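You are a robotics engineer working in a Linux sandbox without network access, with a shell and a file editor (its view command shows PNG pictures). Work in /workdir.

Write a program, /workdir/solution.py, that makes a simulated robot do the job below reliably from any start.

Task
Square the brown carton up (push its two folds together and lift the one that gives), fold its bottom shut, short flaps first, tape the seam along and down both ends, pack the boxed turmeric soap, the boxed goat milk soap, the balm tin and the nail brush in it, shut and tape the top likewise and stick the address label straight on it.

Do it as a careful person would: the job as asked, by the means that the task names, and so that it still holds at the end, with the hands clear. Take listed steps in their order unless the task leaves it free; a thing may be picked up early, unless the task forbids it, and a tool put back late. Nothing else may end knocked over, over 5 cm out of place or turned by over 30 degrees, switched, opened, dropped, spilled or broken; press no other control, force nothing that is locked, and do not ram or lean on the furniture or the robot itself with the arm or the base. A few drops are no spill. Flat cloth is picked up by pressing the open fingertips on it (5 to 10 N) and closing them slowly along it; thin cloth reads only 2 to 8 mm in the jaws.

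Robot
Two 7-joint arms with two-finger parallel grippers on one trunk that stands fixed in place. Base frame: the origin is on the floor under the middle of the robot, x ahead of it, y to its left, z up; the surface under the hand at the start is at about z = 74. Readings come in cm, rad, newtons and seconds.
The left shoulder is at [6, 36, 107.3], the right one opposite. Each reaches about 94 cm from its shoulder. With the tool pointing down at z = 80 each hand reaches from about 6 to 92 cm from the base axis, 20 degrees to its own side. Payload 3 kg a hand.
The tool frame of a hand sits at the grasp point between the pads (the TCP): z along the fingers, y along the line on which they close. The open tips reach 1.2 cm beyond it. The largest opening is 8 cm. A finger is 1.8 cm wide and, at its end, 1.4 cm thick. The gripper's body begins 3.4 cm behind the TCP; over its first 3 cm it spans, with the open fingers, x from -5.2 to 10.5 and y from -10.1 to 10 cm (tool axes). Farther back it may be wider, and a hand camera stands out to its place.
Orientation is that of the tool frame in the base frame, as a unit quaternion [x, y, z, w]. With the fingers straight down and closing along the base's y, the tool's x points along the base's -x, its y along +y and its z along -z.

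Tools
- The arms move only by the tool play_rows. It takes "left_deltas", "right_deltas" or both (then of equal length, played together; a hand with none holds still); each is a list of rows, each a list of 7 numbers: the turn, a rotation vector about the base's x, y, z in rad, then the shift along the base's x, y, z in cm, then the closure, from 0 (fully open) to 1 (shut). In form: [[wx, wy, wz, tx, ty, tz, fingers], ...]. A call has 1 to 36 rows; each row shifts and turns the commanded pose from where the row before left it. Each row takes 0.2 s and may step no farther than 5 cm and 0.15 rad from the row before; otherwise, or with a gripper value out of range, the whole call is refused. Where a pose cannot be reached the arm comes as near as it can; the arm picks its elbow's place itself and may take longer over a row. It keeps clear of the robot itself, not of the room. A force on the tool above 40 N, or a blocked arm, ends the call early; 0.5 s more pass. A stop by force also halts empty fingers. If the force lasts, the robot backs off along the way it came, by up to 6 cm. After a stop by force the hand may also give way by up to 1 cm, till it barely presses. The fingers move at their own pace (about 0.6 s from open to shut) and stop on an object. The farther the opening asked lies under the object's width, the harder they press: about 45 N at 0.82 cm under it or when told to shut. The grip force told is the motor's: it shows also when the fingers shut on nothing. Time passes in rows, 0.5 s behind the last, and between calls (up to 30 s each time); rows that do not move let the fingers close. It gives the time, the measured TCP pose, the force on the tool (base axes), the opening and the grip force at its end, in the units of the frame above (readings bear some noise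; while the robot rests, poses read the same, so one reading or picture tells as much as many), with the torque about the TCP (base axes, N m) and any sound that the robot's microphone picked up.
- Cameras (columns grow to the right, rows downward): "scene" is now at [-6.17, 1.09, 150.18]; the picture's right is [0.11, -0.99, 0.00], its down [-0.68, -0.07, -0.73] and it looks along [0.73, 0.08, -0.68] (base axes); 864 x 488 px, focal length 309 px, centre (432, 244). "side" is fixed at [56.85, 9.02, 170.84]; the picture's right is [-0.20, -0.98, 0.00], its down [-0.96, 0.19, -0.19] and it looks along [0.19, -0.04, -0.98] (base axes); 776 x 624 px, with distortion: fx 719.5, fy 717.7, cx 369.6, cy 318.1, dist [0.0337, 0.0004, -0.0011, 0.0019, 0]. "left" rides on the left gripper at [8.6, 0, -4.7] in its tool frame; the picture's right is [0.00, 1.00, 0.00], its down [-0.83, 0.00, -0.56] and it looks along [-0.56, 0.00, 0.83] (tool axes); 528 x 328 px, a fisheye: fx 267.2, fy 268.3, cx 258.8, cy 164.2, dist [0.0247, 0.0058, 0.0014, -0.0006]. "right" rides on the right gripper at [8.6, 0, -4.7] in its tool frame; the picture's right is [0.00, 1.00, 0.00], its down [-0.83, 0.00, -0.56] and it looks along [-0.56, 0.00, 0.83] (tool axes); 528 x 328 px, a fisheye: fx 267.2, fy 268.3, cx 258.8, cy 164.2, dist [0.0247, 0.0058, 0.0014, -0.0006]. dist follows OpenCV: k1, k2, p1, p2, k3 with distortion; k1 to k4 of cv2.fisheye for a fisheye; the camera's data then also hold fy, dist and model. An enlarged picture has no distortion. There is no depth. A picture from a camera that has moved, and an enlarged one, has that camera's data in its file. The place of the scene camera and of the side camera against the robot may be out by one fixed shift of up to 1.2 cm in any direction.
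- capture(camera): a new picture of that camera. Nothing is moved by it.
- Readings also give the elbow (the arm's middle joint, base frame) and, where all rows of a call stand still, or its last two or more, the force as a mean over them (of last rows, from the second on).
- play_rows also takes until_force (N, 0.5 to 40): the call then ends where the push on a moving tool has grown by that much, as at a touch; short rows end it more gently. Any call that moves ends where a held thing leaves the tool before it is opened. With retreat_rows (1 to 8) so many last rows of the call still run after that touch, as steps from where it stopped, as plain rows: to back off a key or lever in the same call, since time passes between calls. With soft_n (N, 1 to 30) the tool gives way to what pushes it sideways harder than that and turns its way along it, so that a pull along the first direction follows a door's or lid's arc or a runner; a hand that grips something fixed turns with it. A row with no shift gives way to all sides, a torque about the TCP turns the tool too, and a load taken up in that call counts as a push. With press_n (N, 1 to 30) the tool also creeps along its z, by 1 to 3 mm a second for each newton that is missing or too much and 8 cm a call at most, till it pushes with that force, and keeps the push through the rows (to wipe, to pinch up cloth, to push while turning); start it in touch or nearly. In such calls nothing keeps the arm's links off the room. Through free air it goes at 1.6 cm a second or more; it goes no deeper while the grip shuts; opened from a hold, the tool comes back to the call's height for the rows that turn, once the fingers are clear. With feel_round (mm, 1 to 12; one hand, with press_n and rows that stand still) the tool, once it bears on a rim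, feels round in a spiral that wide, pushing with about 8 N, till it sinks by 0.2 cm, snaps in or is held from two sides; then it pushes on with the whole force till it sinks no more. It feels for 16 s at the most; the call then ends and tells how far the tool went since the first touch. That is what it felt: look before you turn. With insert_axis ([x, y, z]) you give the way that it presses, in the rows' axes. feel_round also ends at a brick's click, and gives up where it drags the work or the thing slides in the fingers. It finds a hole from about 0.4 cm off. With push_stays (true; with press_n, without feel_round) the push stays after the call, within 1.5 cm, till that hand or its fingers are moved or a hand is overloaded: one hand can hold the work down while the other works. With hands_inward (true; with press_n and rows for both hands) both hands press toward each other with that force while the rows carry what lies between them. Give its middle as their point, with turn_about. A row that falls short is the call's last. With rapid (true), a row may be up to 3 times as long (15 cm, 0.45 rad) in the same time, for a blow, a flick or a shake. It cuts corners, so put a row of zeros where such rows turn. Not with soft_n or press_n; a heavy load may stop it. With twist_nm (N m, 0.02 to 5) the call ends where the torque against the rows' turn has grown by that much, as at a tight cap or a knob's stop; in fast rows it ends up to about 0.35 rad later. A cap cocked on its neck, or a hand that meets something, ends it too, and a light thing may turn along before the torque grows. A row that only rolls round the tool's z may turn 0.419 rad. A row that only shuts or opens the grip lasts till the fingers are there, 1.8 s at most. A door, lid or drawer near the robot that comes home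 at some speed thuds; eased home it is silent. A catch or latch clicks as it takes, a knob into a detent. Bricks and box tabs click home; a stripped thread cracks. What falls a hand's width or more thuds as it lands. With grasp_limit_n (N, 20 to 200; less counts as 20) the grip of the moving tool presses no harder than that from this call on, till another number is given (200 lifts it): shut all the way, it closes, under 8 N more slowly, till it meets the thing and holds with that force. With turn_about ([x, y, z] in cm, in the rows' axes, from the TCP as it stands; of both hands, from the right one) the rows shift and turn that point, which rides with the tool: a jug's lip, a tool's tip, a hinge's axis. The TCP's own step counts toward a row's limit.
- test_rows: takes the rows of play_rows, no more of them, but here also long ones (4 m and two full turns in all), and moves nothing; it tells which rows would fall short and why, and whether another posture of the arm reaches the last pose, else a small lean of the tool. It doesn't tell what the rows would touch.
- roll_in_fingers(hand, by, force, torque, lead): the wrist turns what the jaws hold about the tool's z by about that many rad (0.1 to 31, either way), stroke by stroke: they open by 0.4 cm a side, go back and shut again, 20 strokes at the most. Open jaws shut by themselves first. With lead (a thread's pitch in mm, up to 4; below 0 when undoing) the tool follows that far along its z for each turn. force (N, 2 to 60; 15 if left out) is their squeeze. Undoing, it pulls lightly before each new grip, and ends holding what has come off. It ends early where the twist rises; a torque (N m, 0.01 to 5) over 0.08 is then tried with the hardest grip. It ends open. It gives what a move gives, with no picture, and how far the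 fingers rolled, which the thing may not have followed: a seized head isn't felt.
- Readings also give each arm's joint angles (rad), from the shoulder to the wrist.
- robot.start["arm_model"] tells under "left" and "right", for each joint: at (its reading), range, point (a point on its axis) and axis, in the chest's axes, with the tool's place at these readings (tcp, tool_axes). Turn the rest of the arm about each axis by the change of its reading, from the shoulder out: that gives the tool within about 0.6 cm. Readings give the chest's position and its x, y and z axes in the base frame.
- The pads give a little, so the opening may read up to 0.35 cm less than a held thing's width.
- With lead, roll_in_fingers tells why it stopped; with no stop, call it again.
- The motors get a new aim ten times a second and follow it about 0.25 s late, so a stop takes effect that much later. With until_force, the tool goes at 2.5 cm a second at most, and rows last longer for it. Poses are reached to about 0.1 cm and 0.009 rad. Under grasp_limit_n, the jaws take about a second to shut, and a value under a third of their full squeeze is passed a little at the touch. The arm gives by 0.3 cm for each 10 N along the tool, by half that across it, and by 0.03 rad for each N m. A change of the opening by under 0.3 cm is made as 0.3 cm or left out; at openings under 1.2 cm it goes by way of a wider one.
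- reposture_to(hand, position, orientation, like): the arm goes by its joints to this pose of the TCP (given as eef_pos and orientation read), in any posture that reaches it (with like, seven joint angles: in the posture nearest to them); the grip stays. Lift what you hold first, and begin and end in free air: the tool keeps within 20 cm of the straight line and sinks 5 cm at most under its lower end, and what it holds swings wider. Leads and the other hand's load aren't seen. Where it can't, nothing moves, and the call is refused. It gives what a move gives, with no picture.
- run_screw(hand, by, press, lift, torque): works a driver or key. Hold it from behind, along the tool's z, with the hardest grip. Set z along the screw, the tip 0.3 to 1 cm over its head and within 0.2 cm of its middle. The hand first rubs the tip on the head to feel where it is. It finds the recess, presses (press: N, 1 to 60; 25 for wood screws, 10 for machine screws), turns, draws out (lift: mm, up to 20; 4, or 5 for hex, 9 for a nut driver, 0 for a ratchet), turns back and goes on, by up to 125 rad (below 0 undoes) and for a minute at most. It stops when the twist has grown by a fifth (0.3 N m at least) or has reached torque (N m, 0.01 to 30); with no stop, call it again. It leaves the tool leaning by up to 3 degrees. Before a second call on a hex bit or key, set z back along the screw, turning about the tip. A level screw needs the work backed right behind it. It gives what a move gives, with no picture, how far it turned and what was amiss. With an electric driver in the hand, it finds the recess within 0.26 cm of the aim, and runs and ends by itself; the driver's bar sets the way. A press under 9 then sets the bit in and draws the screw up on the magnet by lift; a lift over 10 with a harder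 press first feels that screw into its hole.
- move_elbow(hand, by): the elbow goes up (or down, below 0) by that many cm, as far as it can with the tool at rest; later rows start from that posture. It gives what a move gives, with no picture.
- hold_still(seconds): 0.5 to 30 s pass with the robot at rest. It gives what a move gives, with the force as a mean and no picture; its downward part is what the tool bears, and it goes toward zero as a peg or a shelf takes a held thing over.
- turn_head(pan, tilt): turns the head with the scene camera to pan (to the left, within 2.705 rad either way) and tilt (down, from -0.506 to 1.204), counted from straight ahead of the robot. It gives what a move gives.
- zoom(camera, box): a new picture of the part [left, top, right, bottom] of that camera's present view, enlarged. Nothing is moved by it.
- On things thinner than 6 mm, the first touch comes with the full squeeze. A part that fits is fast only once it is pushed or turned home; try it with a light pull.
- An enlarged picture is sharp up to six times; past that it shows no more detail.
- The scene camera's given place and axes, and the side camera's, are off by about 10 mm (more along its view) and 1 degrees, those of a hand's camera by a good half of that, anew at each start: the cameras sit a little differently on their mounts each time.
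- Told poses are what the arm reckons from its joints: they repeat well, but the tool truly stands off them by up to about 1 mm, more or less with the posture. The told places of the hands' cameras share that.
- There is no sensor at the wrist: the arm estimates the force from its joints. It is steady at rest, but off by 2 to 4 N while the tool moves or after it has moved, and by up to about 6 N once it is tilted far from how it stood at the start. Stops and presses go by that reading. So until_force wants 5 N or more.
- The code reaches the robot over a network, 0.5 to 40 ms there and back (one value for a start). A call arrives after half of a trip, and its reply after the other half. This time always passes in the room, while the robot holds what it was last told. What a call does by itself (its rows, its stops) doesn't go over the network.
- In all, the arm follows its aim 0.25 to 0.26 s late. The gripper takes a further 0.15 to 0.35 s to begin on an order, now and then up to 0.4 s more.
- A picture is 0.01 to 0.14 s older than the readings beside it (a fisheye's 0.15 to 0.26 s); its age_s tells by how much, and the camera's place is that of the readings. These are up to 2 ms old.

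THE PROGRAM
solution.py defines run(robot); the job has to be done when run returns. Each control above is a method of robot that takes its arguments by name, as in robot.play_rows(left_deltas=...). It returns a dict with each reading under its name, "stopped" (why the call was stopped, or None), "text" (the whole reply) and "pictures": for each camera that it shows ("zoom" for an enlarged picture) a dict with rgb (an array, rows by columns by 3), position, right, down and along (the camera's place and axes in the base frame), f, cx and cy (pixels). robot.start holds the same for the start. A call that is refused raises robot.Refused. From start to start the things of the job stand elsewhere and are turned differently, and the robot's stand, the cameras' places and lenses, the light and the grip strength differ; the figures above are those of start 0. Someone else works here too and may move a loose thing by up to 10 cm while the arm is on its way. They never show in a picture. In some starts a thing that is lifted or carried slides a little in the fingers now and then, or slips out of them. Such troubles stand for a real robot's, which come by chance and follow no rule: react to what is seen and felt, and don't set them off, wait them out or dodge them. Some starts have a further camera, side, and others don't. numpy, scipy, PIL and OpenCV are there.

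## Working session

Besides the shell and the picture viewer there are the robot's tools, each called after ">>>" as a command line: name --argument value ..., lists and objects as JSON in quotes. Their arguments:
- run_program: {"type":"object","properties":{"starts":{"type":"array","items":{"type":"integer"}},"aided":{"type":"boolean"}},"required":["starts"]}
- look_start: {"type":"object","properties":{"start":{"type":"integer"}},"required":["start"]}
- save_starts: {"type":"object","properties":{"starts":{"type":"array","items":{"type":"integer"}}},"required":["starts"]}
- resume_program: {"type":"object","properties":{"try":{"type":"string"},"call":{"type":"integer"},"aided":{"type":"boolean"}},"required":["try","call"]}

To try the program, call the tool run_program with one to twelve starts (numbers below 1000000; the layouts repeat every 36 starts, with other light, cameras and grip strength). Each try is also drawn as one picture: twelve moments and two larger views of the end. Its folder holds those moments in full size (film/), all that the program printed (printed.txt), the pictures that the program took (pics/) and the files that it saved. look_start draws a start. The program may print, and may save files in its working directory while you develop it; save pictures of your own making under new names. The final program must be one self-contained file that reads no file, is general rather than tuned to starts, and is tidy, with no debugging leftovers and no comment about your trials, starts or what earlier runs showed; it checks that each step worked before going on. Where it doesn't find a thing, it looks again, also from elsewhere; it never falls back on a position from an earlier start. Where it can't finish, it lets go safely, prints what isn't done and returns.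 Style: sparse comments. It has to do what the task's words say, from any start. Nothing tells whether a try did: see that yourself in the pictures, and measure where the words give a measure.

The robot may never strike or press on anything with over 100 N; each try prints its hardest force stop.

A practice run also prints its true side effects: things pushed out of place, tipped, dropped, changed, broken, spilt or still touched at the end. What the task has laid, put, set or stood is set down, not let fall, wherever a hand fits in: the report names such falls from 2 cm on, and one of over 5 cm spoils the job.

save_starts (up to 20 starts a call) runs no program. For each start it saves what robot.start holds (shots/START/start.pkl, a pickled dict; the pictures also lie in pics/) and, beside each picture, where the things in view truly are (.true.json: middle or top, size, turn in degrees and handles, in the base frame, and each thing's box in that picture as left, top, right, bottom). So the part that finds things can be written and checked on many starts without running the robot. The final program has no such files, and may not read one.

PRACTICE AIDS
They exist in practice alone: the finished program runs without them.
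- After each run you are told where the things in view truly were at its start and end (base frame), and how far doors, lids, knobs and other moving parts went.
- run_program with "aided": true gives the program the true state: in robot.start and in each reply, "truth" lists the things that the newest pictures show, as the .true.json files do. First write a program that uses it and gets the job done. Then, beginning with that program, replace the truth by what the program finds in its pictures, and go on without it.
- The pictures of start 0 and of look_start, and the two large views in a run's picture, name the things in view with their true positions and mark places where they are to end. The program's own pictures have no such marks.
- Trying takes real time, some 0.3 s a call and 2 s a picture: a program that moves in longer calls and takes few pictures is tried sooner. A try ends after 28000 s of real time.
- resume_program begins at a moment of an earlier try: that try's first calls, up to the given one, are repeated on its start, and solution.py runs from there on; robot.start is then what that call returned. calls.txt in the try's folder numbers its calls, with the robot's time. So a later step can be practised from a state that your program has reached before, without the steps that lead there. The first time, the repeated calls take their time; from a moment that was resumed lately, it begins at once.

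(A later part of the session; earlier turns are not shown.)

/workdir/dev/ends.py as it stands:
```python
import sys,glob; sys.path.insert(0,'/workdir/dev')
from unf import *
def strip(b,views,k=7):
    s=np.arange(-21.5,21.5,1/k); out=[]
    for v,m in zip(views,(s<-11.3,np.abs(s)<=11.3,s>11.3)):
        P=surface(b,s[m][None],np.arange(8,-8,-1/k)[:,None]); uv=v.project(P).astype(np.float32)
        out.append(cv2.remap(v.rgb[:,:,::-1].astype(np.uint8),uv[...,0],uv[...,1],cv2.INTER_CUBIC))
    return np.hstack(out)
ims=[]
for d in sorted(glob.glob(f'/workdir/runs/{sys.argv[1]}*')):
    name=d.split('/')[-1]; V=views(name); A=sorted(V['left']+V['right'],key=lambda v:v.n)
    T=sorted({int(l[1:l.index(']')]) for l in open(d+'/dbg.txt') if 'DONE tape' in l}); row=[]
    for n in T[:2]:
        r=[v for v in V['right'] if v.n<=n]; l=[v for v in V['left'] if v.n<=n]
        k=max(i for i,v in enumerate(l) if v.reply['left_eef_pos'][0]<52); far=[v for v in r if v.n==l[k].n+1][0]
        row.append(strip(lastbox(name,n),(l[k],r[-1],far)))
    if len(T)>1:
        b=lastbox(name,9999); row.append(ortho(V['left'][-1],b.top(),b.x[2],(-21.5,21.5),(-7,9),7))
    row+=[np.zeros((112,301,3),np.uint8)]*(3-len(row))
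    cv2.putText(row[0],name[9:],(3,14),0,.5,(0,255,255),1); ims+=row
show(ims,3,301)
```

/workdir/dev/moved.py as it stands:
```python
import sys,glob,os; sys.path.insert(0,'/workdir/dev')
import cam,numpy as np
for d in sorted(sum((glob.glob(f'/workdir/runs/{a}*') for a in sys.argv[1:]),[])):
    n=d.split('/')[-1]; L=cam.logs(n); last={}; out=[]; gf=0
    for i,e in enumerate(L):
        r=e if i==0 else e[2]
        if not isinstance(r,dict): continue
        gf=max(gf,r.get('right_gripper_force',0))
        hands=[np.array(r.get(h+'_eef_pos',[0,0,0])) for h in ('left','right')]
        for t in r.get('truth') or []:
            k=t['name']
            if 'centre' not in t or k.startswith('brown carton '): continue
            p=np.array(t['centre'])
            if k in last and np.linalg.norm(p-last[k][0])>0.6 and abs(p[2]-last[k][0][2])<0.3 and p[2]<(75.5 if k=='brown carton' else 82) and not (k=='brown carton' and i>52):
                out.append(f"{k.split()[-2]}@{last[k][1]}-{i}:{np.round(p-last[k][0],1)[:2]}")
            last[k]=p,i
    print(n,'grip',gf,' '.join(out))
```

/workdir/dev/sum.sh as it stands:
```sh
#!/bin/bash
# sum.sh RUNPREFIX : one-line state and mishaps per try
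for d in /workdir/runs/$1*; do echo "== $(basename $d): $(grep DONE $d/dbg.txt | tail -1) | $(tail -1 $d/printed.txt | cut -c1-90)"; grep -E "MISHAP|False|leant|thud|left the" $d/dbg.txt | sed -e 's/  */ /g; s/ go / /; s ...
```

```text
[556] The carton is packed, taped and labelled.

start 63: the program ran to its end; ended at 913 s after 558 calls; force stops 0; side effects: none; picture: runs/077_start63/film.png
truly, at the start (base frame, cm): brown carton middle [69.8, 2.2, 74.2], turned -82.0 degrees; boxed turmeric soap middle [61.4, 24.4, 75.8], turned -93.0 degrees; brown carton inside top [65.7, 1.6, 81.9], turned -82.0 degrees; boxed goat milk soap middle [62.6, 36.3, 75.8], turned -88.0 degrees; balm tin middle [71.3, 22.9, 75.8], turned -96.0 degrees; nail brush middle [72.9, 34.8, 75.9], turned -102.0 degrees; address label middle [85.9, 22.0, 81.5], turned -101.0 degrees; brown carton back bottom flap middle [63.4, -13.9, 75.1], turned to 0.0 degrees (shut 90.0, open 0.0); brown carton back wall middle [72.0, -12.6, 75.1], turned to 178.0 degrees (shut 90.0, open 0.0); brown carton front bottom flap middle [61.3, 1.0, 74.2], turned to 0.0 degrees (shut 90.0, open 0.0); brown carton left bottom flap middle [61.2, 4.5, 74.8], turned to 0.0 degrees (shut 90.0, open 0.0); brown carton left wall middle [69.4, 5.7, 74.8], turned to 2.0 degrees (shut 90.0, open 0.0); goods mat middle [67.2, 29.8, 74.2], turned -96.0 degrees; brown carton back top flap middle [80.5, -11.4, 75.1], turned to 0.0 degrees (shut 90.0, open 0.0); brown carton front top flap middle [78.4, 3.4, 74.2], turned to 0.0 degrees (shut 90.0, open 0.0); brown carton left top flap middle [77.5, 6.8, 74.8], turned to 0.0 degrees (shut 90.0, open 0.0)
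truly, at the end (base frame, cm): brown carton middle [67.3, 1.9, 79.0], turned -17.0 degrees; boxed turmeric soap middle [64.1, -8.5, 75.7], turned -108.0 degrees; brown carton inside top [65.0, -5.5, 74.8], turned -17.0 degrees; boxed goat milk soap middle [63.9, -8.8, 78.3], turned -107.0 degrees; balm tin middle [66.0, -1.2, 75.7], turned -23.0 degrees; nail brush middle [64.1, -7.5, 81.0], turned 73.0 degrees; address label middle [65.7, -2.0, 84.0], turned -107.0 degrees; brown carton back top flap middle [64.0, -9.2, 83.8], turned to 90.4 degrees (shut 90.0, open 0.0); brown carton front top flap middle [66.2, -1.8, 83.8], turned to 90.5 degrees (shut 90.0, open 0.0); brown carton right top flap middle [72.1, -7.7, 83.3], turned to 92.2 degrees (shut 90.0, open 0.0); brown carton left top flap middle [58.0, -3.3, 83.2], turned to 93.9 degrees (shut 90.0, open 0.0); brown carton back wall middle [62.8, -12.8, 79.0], turned to 90.5 degrees (shut 90.0, open 0.0); brown carton right wall middle [75.7, -8.8, 79.0], turned to 89.5 degrees (shut 90.0, open 0.0); brown carton left wall middle [54.4, -2.2, 79.0], turned to 89.5 degrees (shut 90.0, open 0.0); brown carton back bottom flap middle [64.0, -9.2, 74.2], turned to 90.1 degrees (shut 90.0, open 0.0); brown carton front bottom flap middle [66.2, -1.8, 74.2], turned to 90.1 degrees (shut 90.0, open 0.0)
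truly, parts that move: brown carton back bottom flap turns from 90 (shut) to 0 (open) degrees: 0 at the start, -1.9 to 90.5 on the way, 90.1 at the end; brown carton back wall turns from 90 (shut) to 0 (open) degrees: 178 at the start, 45.3 to 178 on the way, 90.5 at the end; brown carton front bottom flap turns from 90 (shut) to 0 (open) degrees: 0 at the start, 0 to 90.5 on the way, 90.1 at the end; brown carton left bottom flap turns from 90 (shut) to 0 (open) degrees: 0 at the start, 0 to 159 on the way, 90.3 at the end; brown carton left wall turns from 90 (shut) to 0 (open) degrees: 2 at the start, 2 to 134.7 on the way, 89.5 at the end; brown carton back top flap turns from 90 (shut) to 0 (open) degrees: 0 at the start, -96.7 to 90.5 on the way, 90.4 at the end; brown carton front top flap turns from 90 (shut) to 0 (open) degrees: 0 at the start, -96.9 to 90.5 on the way, 90.5 at the end; brown carton left top flap turns from 90 (shut) to 0 (open) degrees: 0 at the start, -15.8 to 160 on the way, 93.9 at the end
[558] The carton is packed, taped and labelled.

start 64: the program ran to its end; ended at 942 s after 571 calls; force stops 0; side effects: none; picture: runs/077_start64/film.png
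truly, at the start (base frame, cm): brown carton middle [72.7, 4.0, 74.2], turned -96.0 degrees; boxed turmeric soap middle [60.7, 25.2, 75.8], turned -97.0 degrees; brown carton inside top [68.5, 4.4, 81.8], turned -96.0 degrees; boxed goat milk soap middle [62.7, 37.1, 75.8], turned -92.0 degrees; balm tin middle [70.5, 23.1, 75.8], turned -99.0 degrees; nail brush middle [72.8, 34.9, 75.9], turned -105.0 degrees; address label middle [86.3, 21.2, 81.5], turned -100.0 degrees; goods mat middle [66.8, 30.3, 74.2], turned -99.0 degrees; brown carton back bottom flap middle [62.5, -10.0, 75.1], turned to 0.0 degrees (shut 90.0, open 0.0); brown carton right bottom flap middle [62.6, -13.5, 74.4], turned to -0.0 degrees (shut 90.0, open 0.0); brown carton front bottom flap middle [64.1, 4.9, 74.2], turned to 0.0 degrees (shut 90.0, open 0.0); brown carton left bottom flap middle [64.9, 8.4, 74.8], turned to 0.0 degrees (shut 90.0, open 0.0); brown carton back wall middle [71.1, -10.9, 75.1], turned to 178.0 degrees (shut 90.0, open 0.0)
truly, at the end (base frame, cm): brown carton middle [67.3, 2.8, 79.0], turned -17.0 degrees; boxed turmeric soap middle [64.3, -7.8, 75.6], turned 73.0 degrees; brown carton inside top [65.1, -4.5, 74.8], turned -17.0 degrees; boxed goat milk soap middle [64.1, -7.9, 78.2], turned -107.0 degrees; balm tin middle [66.4, -0.3, 75.6], turned -26.0 degrees; nail brush middle [64.4, -6.7, 81.0], turned 74.0 degrees; address label middle [65.9, -1.1, 84.0], turned -107.0 degrees; brown carton front top flap middle [66.2, -0.8, 83.8], turned to 90.5 degrees (shut 90.0, open 0.0); brown carton back top flap middle [64.1, -8.3, 83.8], turned to 90.4 degrees (shut 90.0, open 0.0); brown carton left top flap middle [58.1, -2.4, 83.2], turned to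 93.0 degrees (shut 90.0, open 0.0); brown carton right top flap middle [72.2, -6.8, 83.3], turned to 92.3 degrees (shut 90.0, open 0.0); brown carton back wall middle [63.0, -12.0, 79.0], turned to 90.9 degrees (shut 90.0, open 0.0); brown carton left wall middle [54.5, -1.3, 79.0], turned to 89.1 degrees (shut 90.0, open 0.0); brown carton right wall middle [75.9, -7.8, 79.0], turned to 89.1 degrees (shut 90.0, open 0.0); brown carton front bottom flap middle [66.2, -0.8, 74.2], turned to 90.0 degrees (shut 90.0, open 0.0); brown carton back bottom flap middle [64.1, -8.3, 74.2], turned to 90.0 degrees (shut 90.0, open 0.0)
truly, parts that move: brown carton back bottom flap turns from 90 (shut) to 0 (open) degrees: 0 at the start, -1.9 to 90.4 on the way, 90 at the end; brown carton right bottom flap turns from 90 (shut) to 0 (open) degrees: -0 at the start, -0.2 to 156.5 on the way, 89.7 at the end; brown carton front bottom flap turns from 90 (shut) to 0 (open) degrees: 0 at the start, -0.6 to 90.4 on the way, 90 at the end; brown carton left bottom flap turns from 90 (shut) to 0 (open) degrees: 0 at the start, 0 to 156 on the way, 89.7 at the end; brown carton back wall turns from 90 (shut) to 0 (open) degrees: 178 at the start, 45.1 to 178 on the way, 90.9 at the end; brown carton left wall turns from 90 (shut) to 0 (open) degrees: 2 at the start, 2 to 134.9 on the way, 89.1 at the end; brown carton back top flap turns from 90 (shut) to 0 (open) degrees: 0 at the start, -97.2 to 90.4 on the way, 90.4 at the end; brown carton right top flap turns from 90 (shut) to 0 (open) degrees: -0 at the start, -14.1 to 157.2 on the way, 92.3 at the end
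[571] The carton is packed, taped and labelled.

start 65: the program ran to its end; ended at 947 s after 584 calls; force stops 0; side effects: none; picture: runs/077_start65/film.png
truly, at the start (base frame, cm): brown carton middle [68.3, 1.2, 74.2], turned -102.0 degrees; boxed turmeric soap middle [61.5, 25.9, 75.8], turned -102.0 degrees; brown carton inside top [64.2, 2.1, 81.9], turned -102.0 degrees; boxed goat milk soap middle [64.6, 37.5, 75.8], turned -98.0 degrees; balm tin middle [71.1, 22.8, 75.8], turned -105.0 degrees; nail brush middle [74.5, 34.3, 75.9], turned -111.0 degrees; address label middle [88.3, 25.1, 81.5], turned -97.0 degrees; brown carton back wall middle [65.1, -13.4, 75.1], turned to 178.0 degrees (shut 90.0, open 0.0); brown carton left wall middle [69.0, 4.6, 74.8], turned to 2.0 degrees (shut 90.0, open 0.0); brown carton front top flap middle [76.7, -0.6, 74.2], turned to 0.0 degrees (shut 90.0, open 0.0); brown carton left top flap middle [77.1, 2.9, 74.8], turned to 0.0 degrees (shut 90.0, open 0.0); brown carton back top flap middle [73.6, -15.3, 75.1], turned to 0.0 degrees (shut 90.0, open 0.0); brown carton front bottom flap middle [59.9, 3.0, 74.2], turned to 0.0 degrees (shut 90.0, open 0.0); brown carton left bottom flap middle [61.0, 6.4, 74.8], turned to 0.0 degrees (shut 90.0, open 0.0); brown carton back bottom flap middle [56.7, -11.6, 75.1], turned to 0.0 degrees (shut 90.0, open 0.0); goods mat middle [68.1, 30.3, 74.2], turned -105.0 degrees
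truly, at the end (base frame, cm): brown carton middle [67.8, 2.1, 79.0], turned -18.0 degrees; boxed turmeric soap middle [64.8, -7.9, 75.7], turned 72.0 degrees; brown carton inside top [65.5, -5.2, 74.8], turned -18.0 degrees; boxed goat milk soap middle [64.6, -8.6, 78.3], turned -108.0 degrees; balm tin middle [67.2, -1.3, 75.7], turned -56.0 degrees; nail brush middle [65.3, -7.3, 81.0], turned -108.0 degrees; address label middle [66.2, -1.5, 84.0], turned -107.0 degrees; brown carton back top flap middle [64.5, -8.9, 83.8], turned to 90.3 degrees (shut 90.0, open 0.0); brown carton front top flap middle [66.7, -1.5, 83.8], turned to 90.3 degrees (shut 90.0, open 0.0); brown carton left top flap middle [58.6, -2.9, 83.4], turned to 90.8 degrees (shut 90.0, open 0.0); brown carton right top flap middle [72.6, -7.5, 83.2], turned to 92.8 degrees (shut 90.0, open 0.0); brown carton back wall middle [63.4, -12.6, 79.0], turned to 90.9 degrees (shut 90.0, open 0.0); brown carton right wall middle [76.2, -8.6, 79.0], turned to 89.1 degrees (shut 90.0, open 0.0); brown carton left wall middle [54.9, -1.8, 79.0], turned to 89.1 degrees (shut 90.0, open 0.0); brown carton back bottom flap middle [64.5, -8.9, 74.2], turned to 90.0 degrees (shut 90.0, open 0.0); brown carton front bottom flap middle [66.7, -1.5, 74.2], turned to 90.0 degrees (shut 90.0, open 0.0)
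truly, parts that move: brown carton back wall turns from 90 (shut) to 0 (open) degrees: 178 at the start, 45 to 178 on the way, 90.9 at the end; brown carton left wall turns from 90 (shut) to 0 (open) degrees: 2 at the start, 2 to 135 on the way, 89.1 at the end; brown carton front top flap turns from 90 (shut) to 0 (open) degrees: 0 at the start, -97.4 to 90.4 on the way, 90.3 at the end; brown carton left top flap turns from 90 (shut) to 0 (open) degrees: 0 at the start, -15.4 to 153.7 on the way, 90.8 at the end; brown carton back top flap turns from 90 (shut) to 0 (open) degrees: 0 at the start, -98.2 to 90.3 on the way, 90.3 at the end; brown carton front bottom flap turns from 90 (shut) to 0 (open) degrees: 0 at the start, 0 to 90.5 on the way, 90 at the end; brown carton left bottom flap turns from 90 (shut) to 0 (open) degrees: 0 at the start, 0 to 158.5 on the way, 90.1 at the end; brown carton back bottom flap turns from 90 (shut) to 0 (open) degrees: 0 at the start, -2 to 90.5 on the way, 90 at the end
[584] The carton is packed, taped and labelled.

start 67: the program ran to its end; ended at 934 s after 563 calls; force stops 0; side effects: none; picture: runs/077_start67/film.png
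truly, at the start (base frame, cm): brown carton middle [70.0, -1.0, 74.2], turned -82.0 degrees; boxed turmeric soap middle [63.3, 24.5, 75.8], turned -90.0 degrees; brown carton inside top [65.8, -1.6, 81.9], turned -82.0 degrees; boxed goat milk soap middle [64.0, 36.5, 75.8], turned -86.0 degrees; balm tin middle [73.3, 23.5, 75.8], turned -93.0 degrees; nail brush middle [74.3, 35.5, 75.9], turned -99.0 degrees; address label middle [84.1, 24.5, 81.5], turned -88.0 degrees; brown carton back bottom flap middle [63.6, -17.1, 75.1], turned to 0.0 degrees (shut 90.0, open 0.0); brown carton right bottom flap middle [64.5, -20.5, 74.5], turned to 0.1 degrees (shut 90.0, open 0.0); brown carton back wall middle [72.1, -15.8, 75.1], turned to 178.0 degrees (shut 90.0, open 0.0); brown carton front bottom flap middle [61.4, -2.2, 74.2], turned to 0.0 degrees (shut 90.0, open 0.0); goods mat middle [68.8, 30.3, 74.2], turned -93.0 degrees; brown carton left bottom flap middle [61.3, 1.3, 74.8], turned to 0.0 degrees (shut 90.0, open 0.0); brown carton back top flap middle [80.7, -14.6, 75.1], turned to 0.0 degrees (shut 90.0, open 0.0); brown carton left wall middle [69.5, 2.5, 74.8], turned to 2.0 degrees (shut 90.0, open 0.0); red tape gun middle [73.3, -36.2, 77.4], turned 14.0 degrees
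truly, at the end (base frame, cm): brown carton middle [67.7, 2.1, 79.0], turned -17.0 degrees; boxed turmeric soap middle [64.9, -7.8, 75.7], turned 70.0 degrees; brown carton inside top [65.5, -5.2, 74.8], turned -17.0 degrees; boxed goat milk soap middle [64.4, -8.5, 78.2], turned -107.0 degrees; balm tin middle [66.8, -0.9, 75.7], turned -18.0 degrees; nail brush middle [64.8, -7.2, 81.0], turned -107.0 degrees; address label middle [66.2, -1.6, 84.0], turned -106.0 degrees; brown carton back top flap middle [64.4, -8.9, 83.8], turned to 90.4 degrees (shut 90.0, open 0.0); brown carton front top flap middle [66.6, -1.5, 83.8], turned to 90.5 degrees (shut 90.0, open 0.0); brown carton right top flap middle [72.5, -7.4, 83.2], turned to 92.9 degrees (shut 90.0, open 0.0); brown carton left top flap middle [58.5, -3.0, 83.2], turned to 93.4 degrees (shut 90.0, open 0.0); brown carton back wall middle [63.2, -12.6, 79.0], turned to 90.2 degrees (shut 90.0, open 0.0); brown carton right wall middle [76.2, -8.5, 79.0], turned to 89.8 degrees (shut 90.0, open 0.0); brown carton left wall middle [54.8, -1.9, 79.0], turned to 89.8 degrees (shut 90.0, open 0.0); brown carton back bottom flap middle [64.4, -8.9, 74.2], turned to 90.0 degrees (shut 90.0, open 0.0); brown carton front bottom flap middle [66.6, -1.5, 74.2], turned to 90.0 degrees (shut 90.0, open 0.0)
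truly, parts that move: brown carton back bottom flap turns from 90 (shut) to 0 (open) degrees: 0 at the start, -1.9 to 90.4 on the way, 90 at the end; brown carton right bottom flap turns from 90 (shut) to 0 (open) degrees: 0.1 at the start, -0.4 to 156.3 on the way, 89.7 at the end; brown carton back wall turns from 90 (shut) to 0 (open) degrees: 178 at the start, 45 to 178 on the way, 90.2 at the end; brown carton front bottom flap turns from 90 (shut) to 0 (open) degrees: 0 at the start, 0 to 90.5 on the way, 90 at the end; brown carton left bottom flap turns from 90 (shut) to 0 (open) degrees: 0 at the start, 0 to 159.1 on the way, 90.4 at the end; brown carton back top flap turns from 90 (shut) to 0 (open) degrees: 0 at the start, -95.4 to 90.5 on the way, 90.4 at the end; brown carton left wall turns from 90 (shut) to 0 (open) degrees: 2 at the start, 2 to 135 on the way, 89.8 at the end; brown carton left top flap turns from 90 (shut) to 0 (open) degrees: 0 at the start, -16.3 to 158.9 on the way, 93.4 at the end
[563] The carton is packed, taped and labelled.

start 68: the program ran to its end; ended at 931 s after 562 calls; force stops 0; side effects: none; picture: runs/077_start68/film.png
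truly, at the start (base frame, cm): brown carton middle [67.5, 3.0, 74.2], turned -89.0 degrees; boxed turmeric soap middle [62.4, 22.5, 75.8], turned -87.0 degrees; brown carton inside top [63.3, 2.9, 81.8], turned -89.0 degrees; boxed goat milk soap middle [62.4, 34.5, 75.8], turned -83.0 degrees; balm tin middle [72.4, 21.9, 75.8], turned -90.0 degrees; nail brush middle [72.8, 34.0, 75.9], turned -96.0 degrees; address label middle [86.0, 24.4, 81.5], turned -81.0 degrees; brown carton back bottom flap middle [59.3, -12.2, 75.1], turned to 0.0 degrees (shut 90.0, open 0.0); brown carton back wall middle [67.9, -11.9, 75.1], turned to 178.0 degrees (shut 90.0, open 0.0); goods mat middle [67.6, 28.5, 74.2], turned -90.0 degrees; brown carton front bottom flap middle [58.9, 2.8, 74.2], turned to 0.0 degrees (shut 90.0, open 0.0); brown carton left bottom flap middle [59.2, 6.3, 74.8], turned to 0.0 degrees (shut 90.0, open 0.0); brown carton back top flap middle [76.5, -11.7, 75.1], turned to 0.0 degrees (shut 90.0, open 0.0); brown carton left wall middle [67.5, 6.6, 74.8], turned to 2.0 degrees (shut 90.0, open 0.0); brown carton front top flap middle [76.2, 3.3, 74.2], turned to 0.0 degrees (shut 90.0, open 0.0); brown carton left top flap middle [75.7, 6.8, 74.8], turned to 0.0 degrees (shut 90.0, open 0.0)
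truly, at the end (base frame, cm): brown carton middle [67.9, 2.0, 79.0], turned -18.0 degrees; boxed turmeric soap middle [64.8, -8.1, 75.6], turned 73.0 degrees; brown carton inside top [65.5, -5.3, 74.8], turned -18.0 degrees; boxed goat milk soap middle [64.5, -8.7, 78.2], turned -108.0 degrees; balm tin middle [67.0, -1.1, 75.6], turned -18.0 degrees; nail brush middle [65.0, -7.4, 81.0], turned -107.0 degrees; address label middle [66.4, -1.9, 84.0], turned -107.0 degrees; brown carton back top flap middle [64.6, -9.1, 83.8], turned to 90.4 degrees (shut 90.0, open 0.0); brown carton front top flap middle [66.7, -1.7, 83.8], turned to 90.4 degrees (shut 90.0, open 0.0); brown carton left top flap middle [58.6, -3.1, 83.3], turned to 92.2 degrees (shut 90.0, open 0.0); brown carton right top flap middle [72.6, -7.7, 83.2], turned to 93.2 degrees (shut 90.0, open 0.0); brown carton back wall middle [63.4, -12.7, 79.0], turned to 90.9 degrees (shut 90.0, open 0.0); brown carton left wall middle [55.0, -2.0, 79.0], turned to 89.1 degrees (shut 90.0, open 0.0); brown carton right wall middle [76.3, -8.8, 79.0], turned to 89.1 degrees (shut 90.0, open 0.0); brown carton back bottom flap middle [64.6, -9.1, 74.2], turned to 90.0 degrees (shut 90.0, open 0.0); brown carton front bottom flap middle [66.7, -1.7, 74.2], turned to 90.0 degrees (shut 90.0, open 0.0)
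truly, parts that move: brown carton back bottom flap turns from 90 (shut) to 0 (open) degrees: 0 at the start, -1.9 to 90.4 on the way, 90 at the end; brown carton back wall turns from 90 (shut) to 0 (open) degrees: 178 at the start, 45.2 to 178 on the way, 90.9 at the end; brown carton front bottom flap turns from 90 (shut) to 0 (open) degrees: 0 at the start, 0 to 90.5 on the way, 90 at the end; brown carton left bottom flap turns from 90 (shut) to 0 (open) degrees: 0 at the start, 0 to 159.7 on the way, 90.8 at the end; brown carton back top flap turns from 90 (shut) to 0 (open) degrees: 0 at the start, -95.2 to 90.5 on the way, 90.4 at the end; brown carton left wall turns from 90 (shut) to 0 (open) degrees: 2 at the start, 2 to 134.8 on the way, 89.1 at the end; brown carton front top flap turns from 90 (shut) to 0 (open) degrees: 0 at the start, -95.5 to 90.5 on the way, 90.4 at the end; brown carton left top flap turns from 90 (shut) to 0 (open) degrees: 0 at the start, -16.5 to 156.5 on the way, 92.2 at the end
[562] The carton is packed, taped and labelled.

start 69: the program ran to its end; ended at 1734 s after 1018 calls; force stops 0; side effects: none; picture: runs/077_start69/film.png
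truly, at the start (base frame, cm): brown carton middle [74.0, 2.0, 74.2], turned -102.0 degrees; boxed turmeric soap middle [60.4, 21.7, 75.8], turned -85.0 degrees; brown carton inside top [69.9, 2.9, 81.9], turned -102.0 degrees; boxed goat milk soap middle [60.0, 33.7, 75.8], turned -80.0 degrees; balm tin middle [70.4, 21.6, 75.8], turned -88.0 degrees; nail brush middle [70.4, 33.6, 75.9], turned -94.0 degrees; address label middle [84.7, 24.9, 81.5], turned -101.0 degrees; brown carton back bottom flap middle [62.5, -10.8, 75.1], turned to 0.0 degrees (shut 90.0, open 0.0); brown carton right bottom flap middle [62.1, -14.3, 74.4], turned to -0.0 degrees (shut 90.0, open 0.0); brown carton back wall middle [70.9, -12.6, 75.1], turned to 178.0 degrees (shut 90.0, open 0.0); goods mat middle [65.4, 27.9, 74.2], turned -88.0 degrees; brown carton back top flap middle [79.4, -14.4, 75.1], turned to 0.0 degrees (shut 90.0, open 0.0); red tape gun middle [73.4, -33.7, 77.4], turned 5.0 degrees; brown carton front bottom flap middle [65.6, 3.8, 74.2], turned to 0.0 degrees (shut 90.0, open 0.0); tape mat middle [74.0, -33.2, 74.2], turned -95.0 degrees; brown carton left bottom flap middle [66.7, 7.2, 74.8], turned to 0.0 degrees (shut 90.0, open 0.0)
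truly, at the end (base frame, cm): brown carton middle [67.9, 1.8, 79.0], turned -19.0 degrees; boxed turmeric soap middle [64.5, -8.6, 75.6], turned 72.0 degrees; brown carton inside top [65.4, -5.4, 74.8], turned -19.0 degrees; boxed goat milk soap middle [64.3, -8.7, 78.2], turned -109.0 degrees; balm tin middle [66.9, -1.3, 75.6], turned -46.0 degrees; nail brush middle [64.8, -7.7, 81.0], turned 72.0 degrees; address label middle [66.3, -1.9, 84.0], turned -108.0 degrees; brown carton front top flap middle [66.7, -1.8, 83.8], turned to 90.4 degrees (shut 90.0, open 0.0); brown carton back top flap middle [64.5, -9.2, 83.8], turned to 90.3 degrees (shut 90.0, open 0.0); brown carton left top flap middle [58.6, -3.1, 83.3], turned to 91.6 degrees (shut 90.0, open 0.0); brown carton right top flap middle [72.5, -7.9, 83.3], turned to 91.8 degrees (shut 90.0, open 0.0); brown carton back wall middle [63.2, -12.8, 79.0], turned to 91.2 degrees (shut 90.0, open 0.0); brown carton left wall middle [55.0, -1.9, 79.0], turned to 88.8 degrees (shut 90.0, open 0.0); brown carton right wall middle [76.2, -9.1, 79.0], turned to 88.8 degrees (shut 90.0, open 0.0); brown carton front bottom flap middle [66.7, -1.8, 74.2], turned to 90.0 degrees (shut 90.0, open 0.0); brown carton back bottom flap middle [64.5, -9.2, 74.2], turned to 90.0 degrees (shut 90.0, open 0.0)
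truly, parts that move: brown carton back bottom flap turns from 90 (shut) to 0 (open) degrees: 0 at the start, -1.9 to 90.4 on the way, 90 at the end; brown carton right bottom flap turns from 90 (shut) to 0 (open) degrees: -0 at the start, -1 to 157.7 on the way, 90 at the end; brown carton back wall turns from 90 (shut) to 0 (open) degrees: 178 at the start, 45 to 178 on the way, 91.2 at the end; brown carton back top flap turns from 90 (shut) to 0 (open) degrees: 0 at the start, -100.2 to 90.4 on the way, 90.3 at the end; brown carton front bottom flap turns from 90 (shut) to 0 (open) degrees: 0 at the start, 0 to 90.5 on the way, 90 at the end; brown carton left bottom flap turns from 90 (shut) to 0 (open) degrees: 0 at the start, 0 to 159.5 on the way, 90.5 at the end; brown carton left wall turns from 90 (shut) to 0 (open) degrees: 2 at the start, 2 to 135 on the way, 88.8 at the end; brown carton right wall turns from 90 (shut) to 0 (open) degrees: 2 at the start, 2 to 88.8 on the way, 88.8 at the end
[1018] The carton is packed, taped and labelled.

start 70: the program ran to its end; ended at 946 s after 568 calls; force stops 0; side effects: none; picture: runs/077_start70/film.png
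truly, at the start (base frame, cm): brown carton middle [71.6, 3.0, 74.2], turned -90.0 degrees; boxed turmeric soap middle [61.8, 23.0, 75.8], turned -87.0 degrees; brown carton inside top [67.3, 3.0, 81.8], turned -90.0 degrees; boxed goat milk soap middle [61.8, 35.0, 75.8], turned -83.0 degrees; balm tin middle [71.8, 22.5, 75.8], turned -90.0 degrees; nail brush middle [72.2, 34.5, 75.9], turned -96.0 degrees; address label middle [85.4, 24.5, 81.5], turned -90.0 degrees; brown carton back bottom flap middle [62.9, -12.0, 75.1], turned to 0.0 degrees (shut 90.0, open 0.0); brown carton front bottom flap middle [62.9, 3.0, 74.2], turned to 0.0 degrees (shut 90.0, open 0.0); brown carton left bottom flap middle [63.3, 6.5, 74.8], turned to 0.0 degrees (shut 90.0, open 0.0); brown carton right bottom flap middle [63.3, -15.5, 74.4], turned to -0.0 degrees (shut 90.0, open 0.0); brown carton back wall middle [71.6, -12.0, 75.1], turned to 178.0 degrees (shut 90.0, open 0.0); brown carton left wall middle [71.6, 6.5, 74.8], turned to 2.0 degrees (shut 90.0, open 0.0); goods mat middle [67.0, 29.0, 74.2], turned -90.0 degrees; brown carton back top flap middle [80.2, -12.0, 75.1], turned to 0.0 degrees (shut 90.0, open 0.0); brown carton front top flap middle [80.2, 3.0, 74.2], turned to 0.0 degrees (shut 90.0, open 0.0)
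truly, at the end (base frame, cm): brown carton middle [67.4, 2.2, 79.0], turned -18.0 degrees; boxed turmeric soap middle [64.2, -8.2, 75.6], turned 73.0 degrees; brown carton inside top [65.0, -5.2, 74.8], turned -18.0 degrees; boxed goat milk soap middle [64.1, -8.5, 78.2], turned -108.0 degrees; balm tin middle [66.4, -1.0, 75.6], turned -18.0 degrees; nail brush middle [64.4, -7.2, 81.0], turned -108.0 degrees; address label middle [66.0, -1.5, 84.0], turned -107.0 degrees; brown carton back top flap middle [64.1, -8.9, 83.8], turned to 90.4 degrees (shut 90.0, open 0.0); brown carton front top flap middle [66.2, -1.5, 83.8], turned to 90.5 degrees (shut 90.0, open 0.0); brown carton right top flap middle [72.1, -7.5, 83.2], turned to 92.5 degrees (shut 90.0, open 0.0); brown carton left top flap middle [58.1, -2.9, 83.2], turned to 93.2 degrees (shut 90.0, open 0.0); brown carton back wall middle [62.9, -12.5, 79.0], turned to 90.8 degrees (shut 90.0, open 0.0); brown carton right wall middle [75.8, -8.6, 79.0], turned to 89.2 degrees (shut 90.0, open 0.0); brown carton left wall middle [54.5, -1.8, 79.0], turned to 89.2 degrees (shut 90.0, open 0.0); brown carton back bottom flap middle [64.1, -8.9, 74.2], turned to 90.0 degrees (shut 90.0, open 0.0); brown carton front bottom flap middle [66.2, -1.5, 74.2], turned to 90.0 degrees (shut 90.0, open 0.0)
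truly, parts that move: brown carton back bottom flap turns from 90 (shut) to 0 (open) degrees: 0 at the start, -1.9 to 90.4 on the way, 90 at the end; brown carton front bottom flap turns from 90 (shut) to 0 (open) degrees: 0 at the start, 0 to 90.4 on the way, 90 at the end; brown carton left bottom flap turns from 90 (shut) to 0 (open) degrees: 0 at the start, 0 to 160.2 on the way, 90.9 at the end; brown carton right bottom flap turns from 90 (shut) to 0 (open) degrees: -0 at the start, -0.2 to 155.2 on the way, 89.7 at the end; brown carton back wall turns from 90 (shut) to 0 (open) degrees: 178 at the start, 45 to 178 on the way, 90.8 at the end; brown carton left wall turns from 90 (shut) to 0 (open) degrees: 2 at the start, 2 to 135 on the way, 89.2 at the end; brown carton back top flap turns from 90 (shut) to 0 (open) degrees: 0 at the start, -96.2 to 90.5 on the way, 90.4 at the end; brown carton front top flap turns from 90 (shut) to 0 (open) degrees: 0 at the start, -95.4 to 90.5 on the way, 90.5 at the end
[568] The carton is packed, taped and labelled.

start 71: the program ran to its end; ended at 1066 s after 647 calls; force stops 0; side effects: none; picture: runs/077_start71/film.png
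truly, at the start (base frame, cm): brown carton middle [71.6, 3.0, 74.2], turned -90.0 degrees; boxed turmeric soap middle [61.8, 23.0, 75.8], turned -87.0 degrees; brown carton inside top [67.3, 3.0, 81.8], turned -90.0 degrees; boxed goat milk soap middle [61.8, 35.0, 75.8], turned -83.0 degrees; balm tin middle [71.8, 22.5, 75.8], turned -90.0 degrees; nail brush middle [72.2, 34.5, 75.9], turned -96.0 degrees; address label middle [85.4, 24.5, 81.5], turned -90.0 degrees; brown carton back bottom flap middle [62.9, -12.0, 75.1], turned to 0.0 degrees (shut 90.0, open 0.0); brown carton front bottom flap middle [62.9, 3.0, 74.2], turned to 0.0 degrees (shut 90.0, open 0.0); brown carton left bottom flap middle [63.3, 6.5, 74.8], turned to 0.0 degrees (shut 90.0, open 0.0); brown carton right bottom flap middle [63.3, -15.5, 74.4], turned to -0.0 degrees (shut 90.0, open 0.0); brown carton back wall middle [71.6, -12.0, 75.1], turned to 178.0 degrees (shut 90.0, open 0.0); goods mat middle [67.0, 29.0, 74.2], turned -90.0 degrees; brown carton left wall middle [71.6, 6.5, 74.8], turned to 2.0 degrees (shut 90.0, open 0.0); brown carton back top flap middle [80.2, -12.0, 75.1], turned to 0.0 degrees (shut 90.0, open 0.0); brown carton left top flap middle [79.8, 6.5, 74.8], turned to 0.0 degrees (shut 90.0, open 0.0)
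truly, at the end (base frame, cm): brown carton middle [67.7, 1.9, 79.0], turned -18.0 degrees; boxed turmeric soap middle [64.9, -7.9, 75.6], turned 72.0 degrees; brown carton inside top [65.4, -5.4, 74.8], turned -18.0 degrees; boxed goat milk soap middle [64.6, -8.8, 78.2], turned -108.0 degrees; balm tin middle [67.0, -1.3, 75.6], turned -18.0 degrees; nail brush middle [65.0, -7.6, 81.0], turned -109.0 degrees; address label middle [66.4, -1.8, 84.0], turned -107.0 degrees; brown carton back top flap middle [64.3, -9.2, 83.8], turned to 90.4 degrees (shut 90.0, open 0.0); brown carton front top flap middle [66.6, -1.8, 83.8], turned to 90.5 degrees (shut 90.0, open 0.0); brown carton right top flap middle [72.4, -7.7, 83.2], turned to 92.7 degrees (shut 90.0, open 0.0); brown carton left top flap middle [58.4, -3.2, 83.2], turned to 93.1 degrees (shut 90.0, open 0.0); brown carton back wall middle [63.1, -12.8, 79.0], turned to 90.5 degrees (shut 90.0, open 0.0); brown carton right wall middle [76.1, -8.9, 79.0], turned to 89.5 degrees (shut 90.0, open 0.0); brown carton left wall middle [54.8, -2.0, 79.0], turned to 89.5 degrees (shut 90.0, open 0.0); brown carton back bottom flap middle [64.3, -9.2, 74.2], turned to 90.0 degrees (shut 90.0, open 0.0); brown carton front bottom flap middle [66.6, -1.8, 74.2], turned to 90.0 degrees (shut 90.0, open 0.0)
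truly, parts that move: brown carton back bottom flap turns from 90 (shut) to 0 (open) degrees: 0 at the start, -1.9 to 90.5 on the way, 90 at the end; brown carton front bottom flap turns from 90 (shut) to 0 (open) degrees: 0 at the start, 0 to 90.5 on the way, 90 at the end; brown carton left bottom flap turns from 90 (shut) to 0 (open) degrees: 0 at the start, 0 to 159.5 on the way, 90.7 at the end; brown carton right bottom flap turns from 90 (shut) to 0 (open) degrees: -0 at the start, -0 to 155.3 on the way, 89.7 at the end; brown carton back wall turns from 90 (shut) to 0 (open) degrees: 178 at the start, 45.3 to 178 on the way, 90.5 at the end; brown carton left wall turns from 90 (shut) to 0 (open) degrees: 2 at the start, 2 to 134.7 on the way, 89.5 at the end; brown carton back top flap turns from 90 (shut) to 0 (open) degrees: 0 at the start, -95.3 to 90.5 on the way, 90.4 at the end; brown carton left top flap turns from 90 (shut) to 0 (open) degrees: 0 at the start, -15.3 to 156.6 on the way, 93.1 at the end
[647] The carton is packed, taped and labelled.

start 73: the program ran to its end; ended at 926 s after 564 calls; force stops 0; side effects: none; picture: runs/077_start73/film.png
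truly, at the start (base frame, cm): brown carton middle [69.1, 3.4, 74.2], turned -98.0 degrees; boxed turmeric soap middle [61.9, 23.2, 75.8], turned -85.0 degrees; brown carton inside top [65.0, 4.0, 81.8], turned -98.0 degrees; boxed goat milk soap middle [61.4, 35.2, 75.8], turned -80.0 degrees; balm tin middle [71.9, 23.1, 75.8], turned -88.0 degrees; nail brush middle [71.8, 35.2, 75.9], turned -94.0 degrees; address label middle [85.9, 24.2, 81.5], turned -81.0 degrees; brown carton back bottom flap middle [58.5, -10.2, 75.1], turned to 0.0 degrees (shut 90.0, open 0.0); brown carton right bottom flap middle [58.4, -13.7, 74.4], turned to -0.0 degrees (shut 90.0, open 0.0); brown carton front bottom flap middle [60.6, 4.6, 74.2], turned to 0.0 degrees (shut 90.0, open 0.0); brown carton left bottom flap middle [61.5, 8.0, 74.8], turned to 0.0 degrees (shut 90.0, open 0.0); brown carton back wall middle [67.0, -11.4, 75.1], turned to 178.0 degrees (shut 90.0, open 0.0); brown carton left wall middle [69.6, 6.9, 74.8], turned to 2.0 degrees (shut 90.0, open 0.0); brown carton back top flap middle [75.6, -12.7, 75.1], turned to 0.0 degrees (shut 90.0, open 0.0); brown carton front top flap middle [77.7, 2.2, 74.2], turned to 0.0 degrees (shut 90.0, open 0.0); brown carton left top flap middle [77.8, 5.7, 74.8], turned to 0.0 degrees (shut 90.0, open 0.0)
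truly, at the end (base frame, cm): brown carton middle [67.5, 2.0, 79.0], turned -17.0 degrees; boxed turmeric soap middle [64.5, -8.3, 75.6], turned 71.0 degrees; brown carton inside top [65.2, -5.3, 74.8], turned -17.0 degrees; boxed goat milk soap middle [64.4, -8.7, 78.2], turned -108.0 degrees; balm tin middle [66.5, -1.2, 75.6], turned -15.0 degrees; nail brush middle [64.7, -7.4, 81.0], turned -107.0 degrees; address label middle [66.0, -1.6, 84.0], turned -108.0 degrees; brown carton back top flap middle [64.2, -9.1, 83.8], turned to 90.4 degrees (shut 90.0, open 0.0); brown carton front top flap middle [66.4, -1.6, 83.8], turned to 90.5 degrees (shut 90.0, open 0.0); brown carton right top flap middle [72.3, -7.6, 83.3], turned to 92.1 degrees (shut 90.0, open 0.0); brown carton left top flap middle [58.3, -3.1, 83.2], turned to 93.0 degrees (shut 90.0, open 0.0); brown carton back wall middle [63.1, -12.7, 79.0], turned to 90.6 degrees (shut 90.0, open 0.0); brown carton left wall middle [54.6, -2.0, 79.0], turned to 89.4 degrees (shut 90.0, open 0.0); brown carton right wall middle [76.0, -8.7, 79.0], turned to 89.4 degrees (shut 90.0, open 0.0); brown carton back bottom flap middle [64.2, -9.1, 74.2], turned to 90.0 degrees (shut 90.0, open 0.0); brown carton front bottom flap middle [66.4, -1.6, 74.2], turned to 90.0 degrees (shut 90.0, open 0.0)
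truly, parts that move: brown carton back bottom flap turns from 90 (shut) to 0 (open) degrees: 0 at the start, -1.9 to 90.4 on the way, 90 at the end; brown carton right bottom flap turns from 90 (shut) to 0 (open) degrees: -0 at the start, -0.1 to 154.6 on the way, 89.7 at the end; brown carton front bottom flap turns from 90 (shut) to 0 (open) degrees: 0 at the start, 0 to 90.5 on the way, 90 at the end; brown carton left bottom flap turns from 90 (shut) to 0 (open) degrees: 0 at the start, 0 to 159.6 on the way, 90.6 at the end; brown carton back wall turns from 90 (shut) to 0 (open) degrees: 178 at the start, 45 to 178 on the way, 90.6 at the end; brown carton left wall turns from 90 (shut) to 0 (open) degrees: 2 at the start, 2 to 135 on the way, 89.4 at the end; brown carton back top flap turns from 90 (shut) to 0 (open) degrees: 0 at the start, -98.1 to 90.5 on the way, 90.4 at the end; brown carton front top flap turns from 90 (shut) to 0 (open) degrees: 0 at the start, -95.4 to 90.5 on the way, 90.5 at the end
[564] The carton is packed, taped and labelled.
```

```bash
cd /workdir; dev/sum.sh 077 200 14; python3 dev/moved.py 077 | cut -c1-200
```

```text
== 077_start112: [568] DONE check_label 934.4 | [568] The carton is packed, taped and labelled.
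[248] TAPED 0.0 False
== 077_start117: [148] DONE fold_long_flaps 225.6 | [636] Stopped: a hand met something in its way. Not done: tape the bottom; turn the carton
[236] MISHAP the tape gun does not stay in the fingers ['tape:1180', 'fetch_gun:1108'] None
[333] MISHAP the tape gun does not stay in the fingers ['tape:1180', 'fetch_gun:1108'] None
[431] MISHAP the tape gun does not stay in the fingers ['tape:1180', 'fetch_gun:1108'] None
[533] put_back:1073 t930.1 r [ 68.83 -37.93 80.82] F[ 0 -1 2] w0.0 >> stopped in row 5 (right hand): the held thing left the tool; the commanded pose is now the measured one
[533] MISHAP a thing slipped out of the fingers ['tape:1180', 'fetch_gun:1107', 'put_back:1073'] stopped in row 5 (right hand): the held thing left the tool; the commanded pose is now the measured one
[628] MISHAP a hand met something in its way ['tape:1180', 'fetch_gun:1107', 'put_back:1074'] stopped in row 2 (right hand): the force on the tool passed its limit at 47 N 
== 077_start120: [556] DONE check_label 918.4 | [556] The carton is packed, taped and labelled.
[247] TAPED 0.0 False
== 077_start63: [558] DONE check_label 913.2 | [558] The carton is packed, taped and labelled.
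[245] TAPED 0.0 False
== 077_start64: [571] DONE check_label 942.1 | [571] The carton is packed, taped and labelled.
[253] TAPED 0.0 False
== 077_start65: [584] DONE check_label 946.8 | [584] The carton is packed, taped and labelled.
[253] TAPED 0.0 False
== 077_start67: [563] DONE check_label 933.5 | [563] The carton is packed, taped and labelled.
[248] TAPED 0.0 False
== 077_start68: [562] DONE check_label 930.4 | [562] The carton is packed, taped and labelled.
[250] TAPED 0.0 False
== 077_start69: [1018] DONE check_label 1733.6 | [1018] The carton is packed, taped and labelled.
[324] TAPED 0.0 False
[615] MISHAP the tape gun does not stay in the fingers ['tape:1180', 'fetch_gun:1108'] None
[715] MISHAP the tape gun does not stay in the fingers ['tape:1180', 'fetch_gun:1108'] None
[814] MISHAP the tape gun does not stay in the fingers ['tape:1180', 'fetch_gun:1108'] None
== 077_start70: [568] DONE check_label 946.0 | [568] The carton is packed, taped and labelled.
[249] TAPED 0.0 False
== 077_start71: [647] DONE check_label 1065.5 | [647] The carton is packed, taped and labelled.
[250] TAPED 0.0 False
[518] MISHAP a hand met something in its way ['tape:1187', 'find_box:718', 'search:690'] stopped in row 4 (left hand): the arm was blocked (arm near the other arm); the commanded pose is now the measu
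== 077_start73: [564] DONE check_label 926.3 | [564] The carton is packed, taped and labelled.
[249] TAPED 0.0 False
077_start112 grip 25.8 brown@51-52:[-9.  -0.4] balm@303-304:[0.7 0.4] turmeric@315-316:[-0.4 -1. ] milk@341-342:[-0.4 -1.1]
077_start117 grip 24.0 turmeric@62-63:[ 3.  -0.5]
077_start120 grip 43.7 brown@50-51:[-9.2 -0.3] turmeric@312-313:[-0.3 -1.1] milk@337-338:[-0.3 -1. ]
077_start63 grip 39.8 brown@51-52:[-7.1  1.6] turmeric@306-307:[-0.3 -1.2] milk@331-332:[-0.3 -1. ]
077_start64 grip 43.7 turmeric@319-320:[-0.3 -1.1] milk@345-346:[-0.3 -1.1]
077_start65 grip 43.6 turmeric@322-323:[-0.4 -1.1] milk@348-349:[-0.4 -1.1] balm@364-365:[-1.4  1.8] balm@365-366:[-2.8  4. ]
077_start67 grip 29.8 brown@51-52:[-7.3  5.2] balm@301-302:[0.8 0.4] goods@301-302:[0.6 0.2] turmeric@313-314:[-0.2 -1.1] milk@339-340:[-0.3 -1.2]
077_start68 grip 31.9 turmeric@316-317:[-0.4 -1.2] milk@340-341:[-0.5 -1.1]
077_start69 grip 22.8 turmeric@390-391:[-0.4 -1.1] milk@416-417:[-0.4 -1.1]
077_start70 grip 44.8 brown@51-52:[-8.9  0. ] turmeric@315-316:[-0.4 -1.1] milk@341-342:[-0.3 -1.1]
077_start71 grip 30.7 turmeric@315-316:[-0.4 -1.1] milk@341-342:[-0.4 -1.1]
077_start73 grip 28.8 turmeric@315-316:[-0.3 -1.1] milk@341-342:[-0.3 -1.2]
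```

```bash
cd /workdir; python3 dev/ends.py 077
```

```text
(no output)
```

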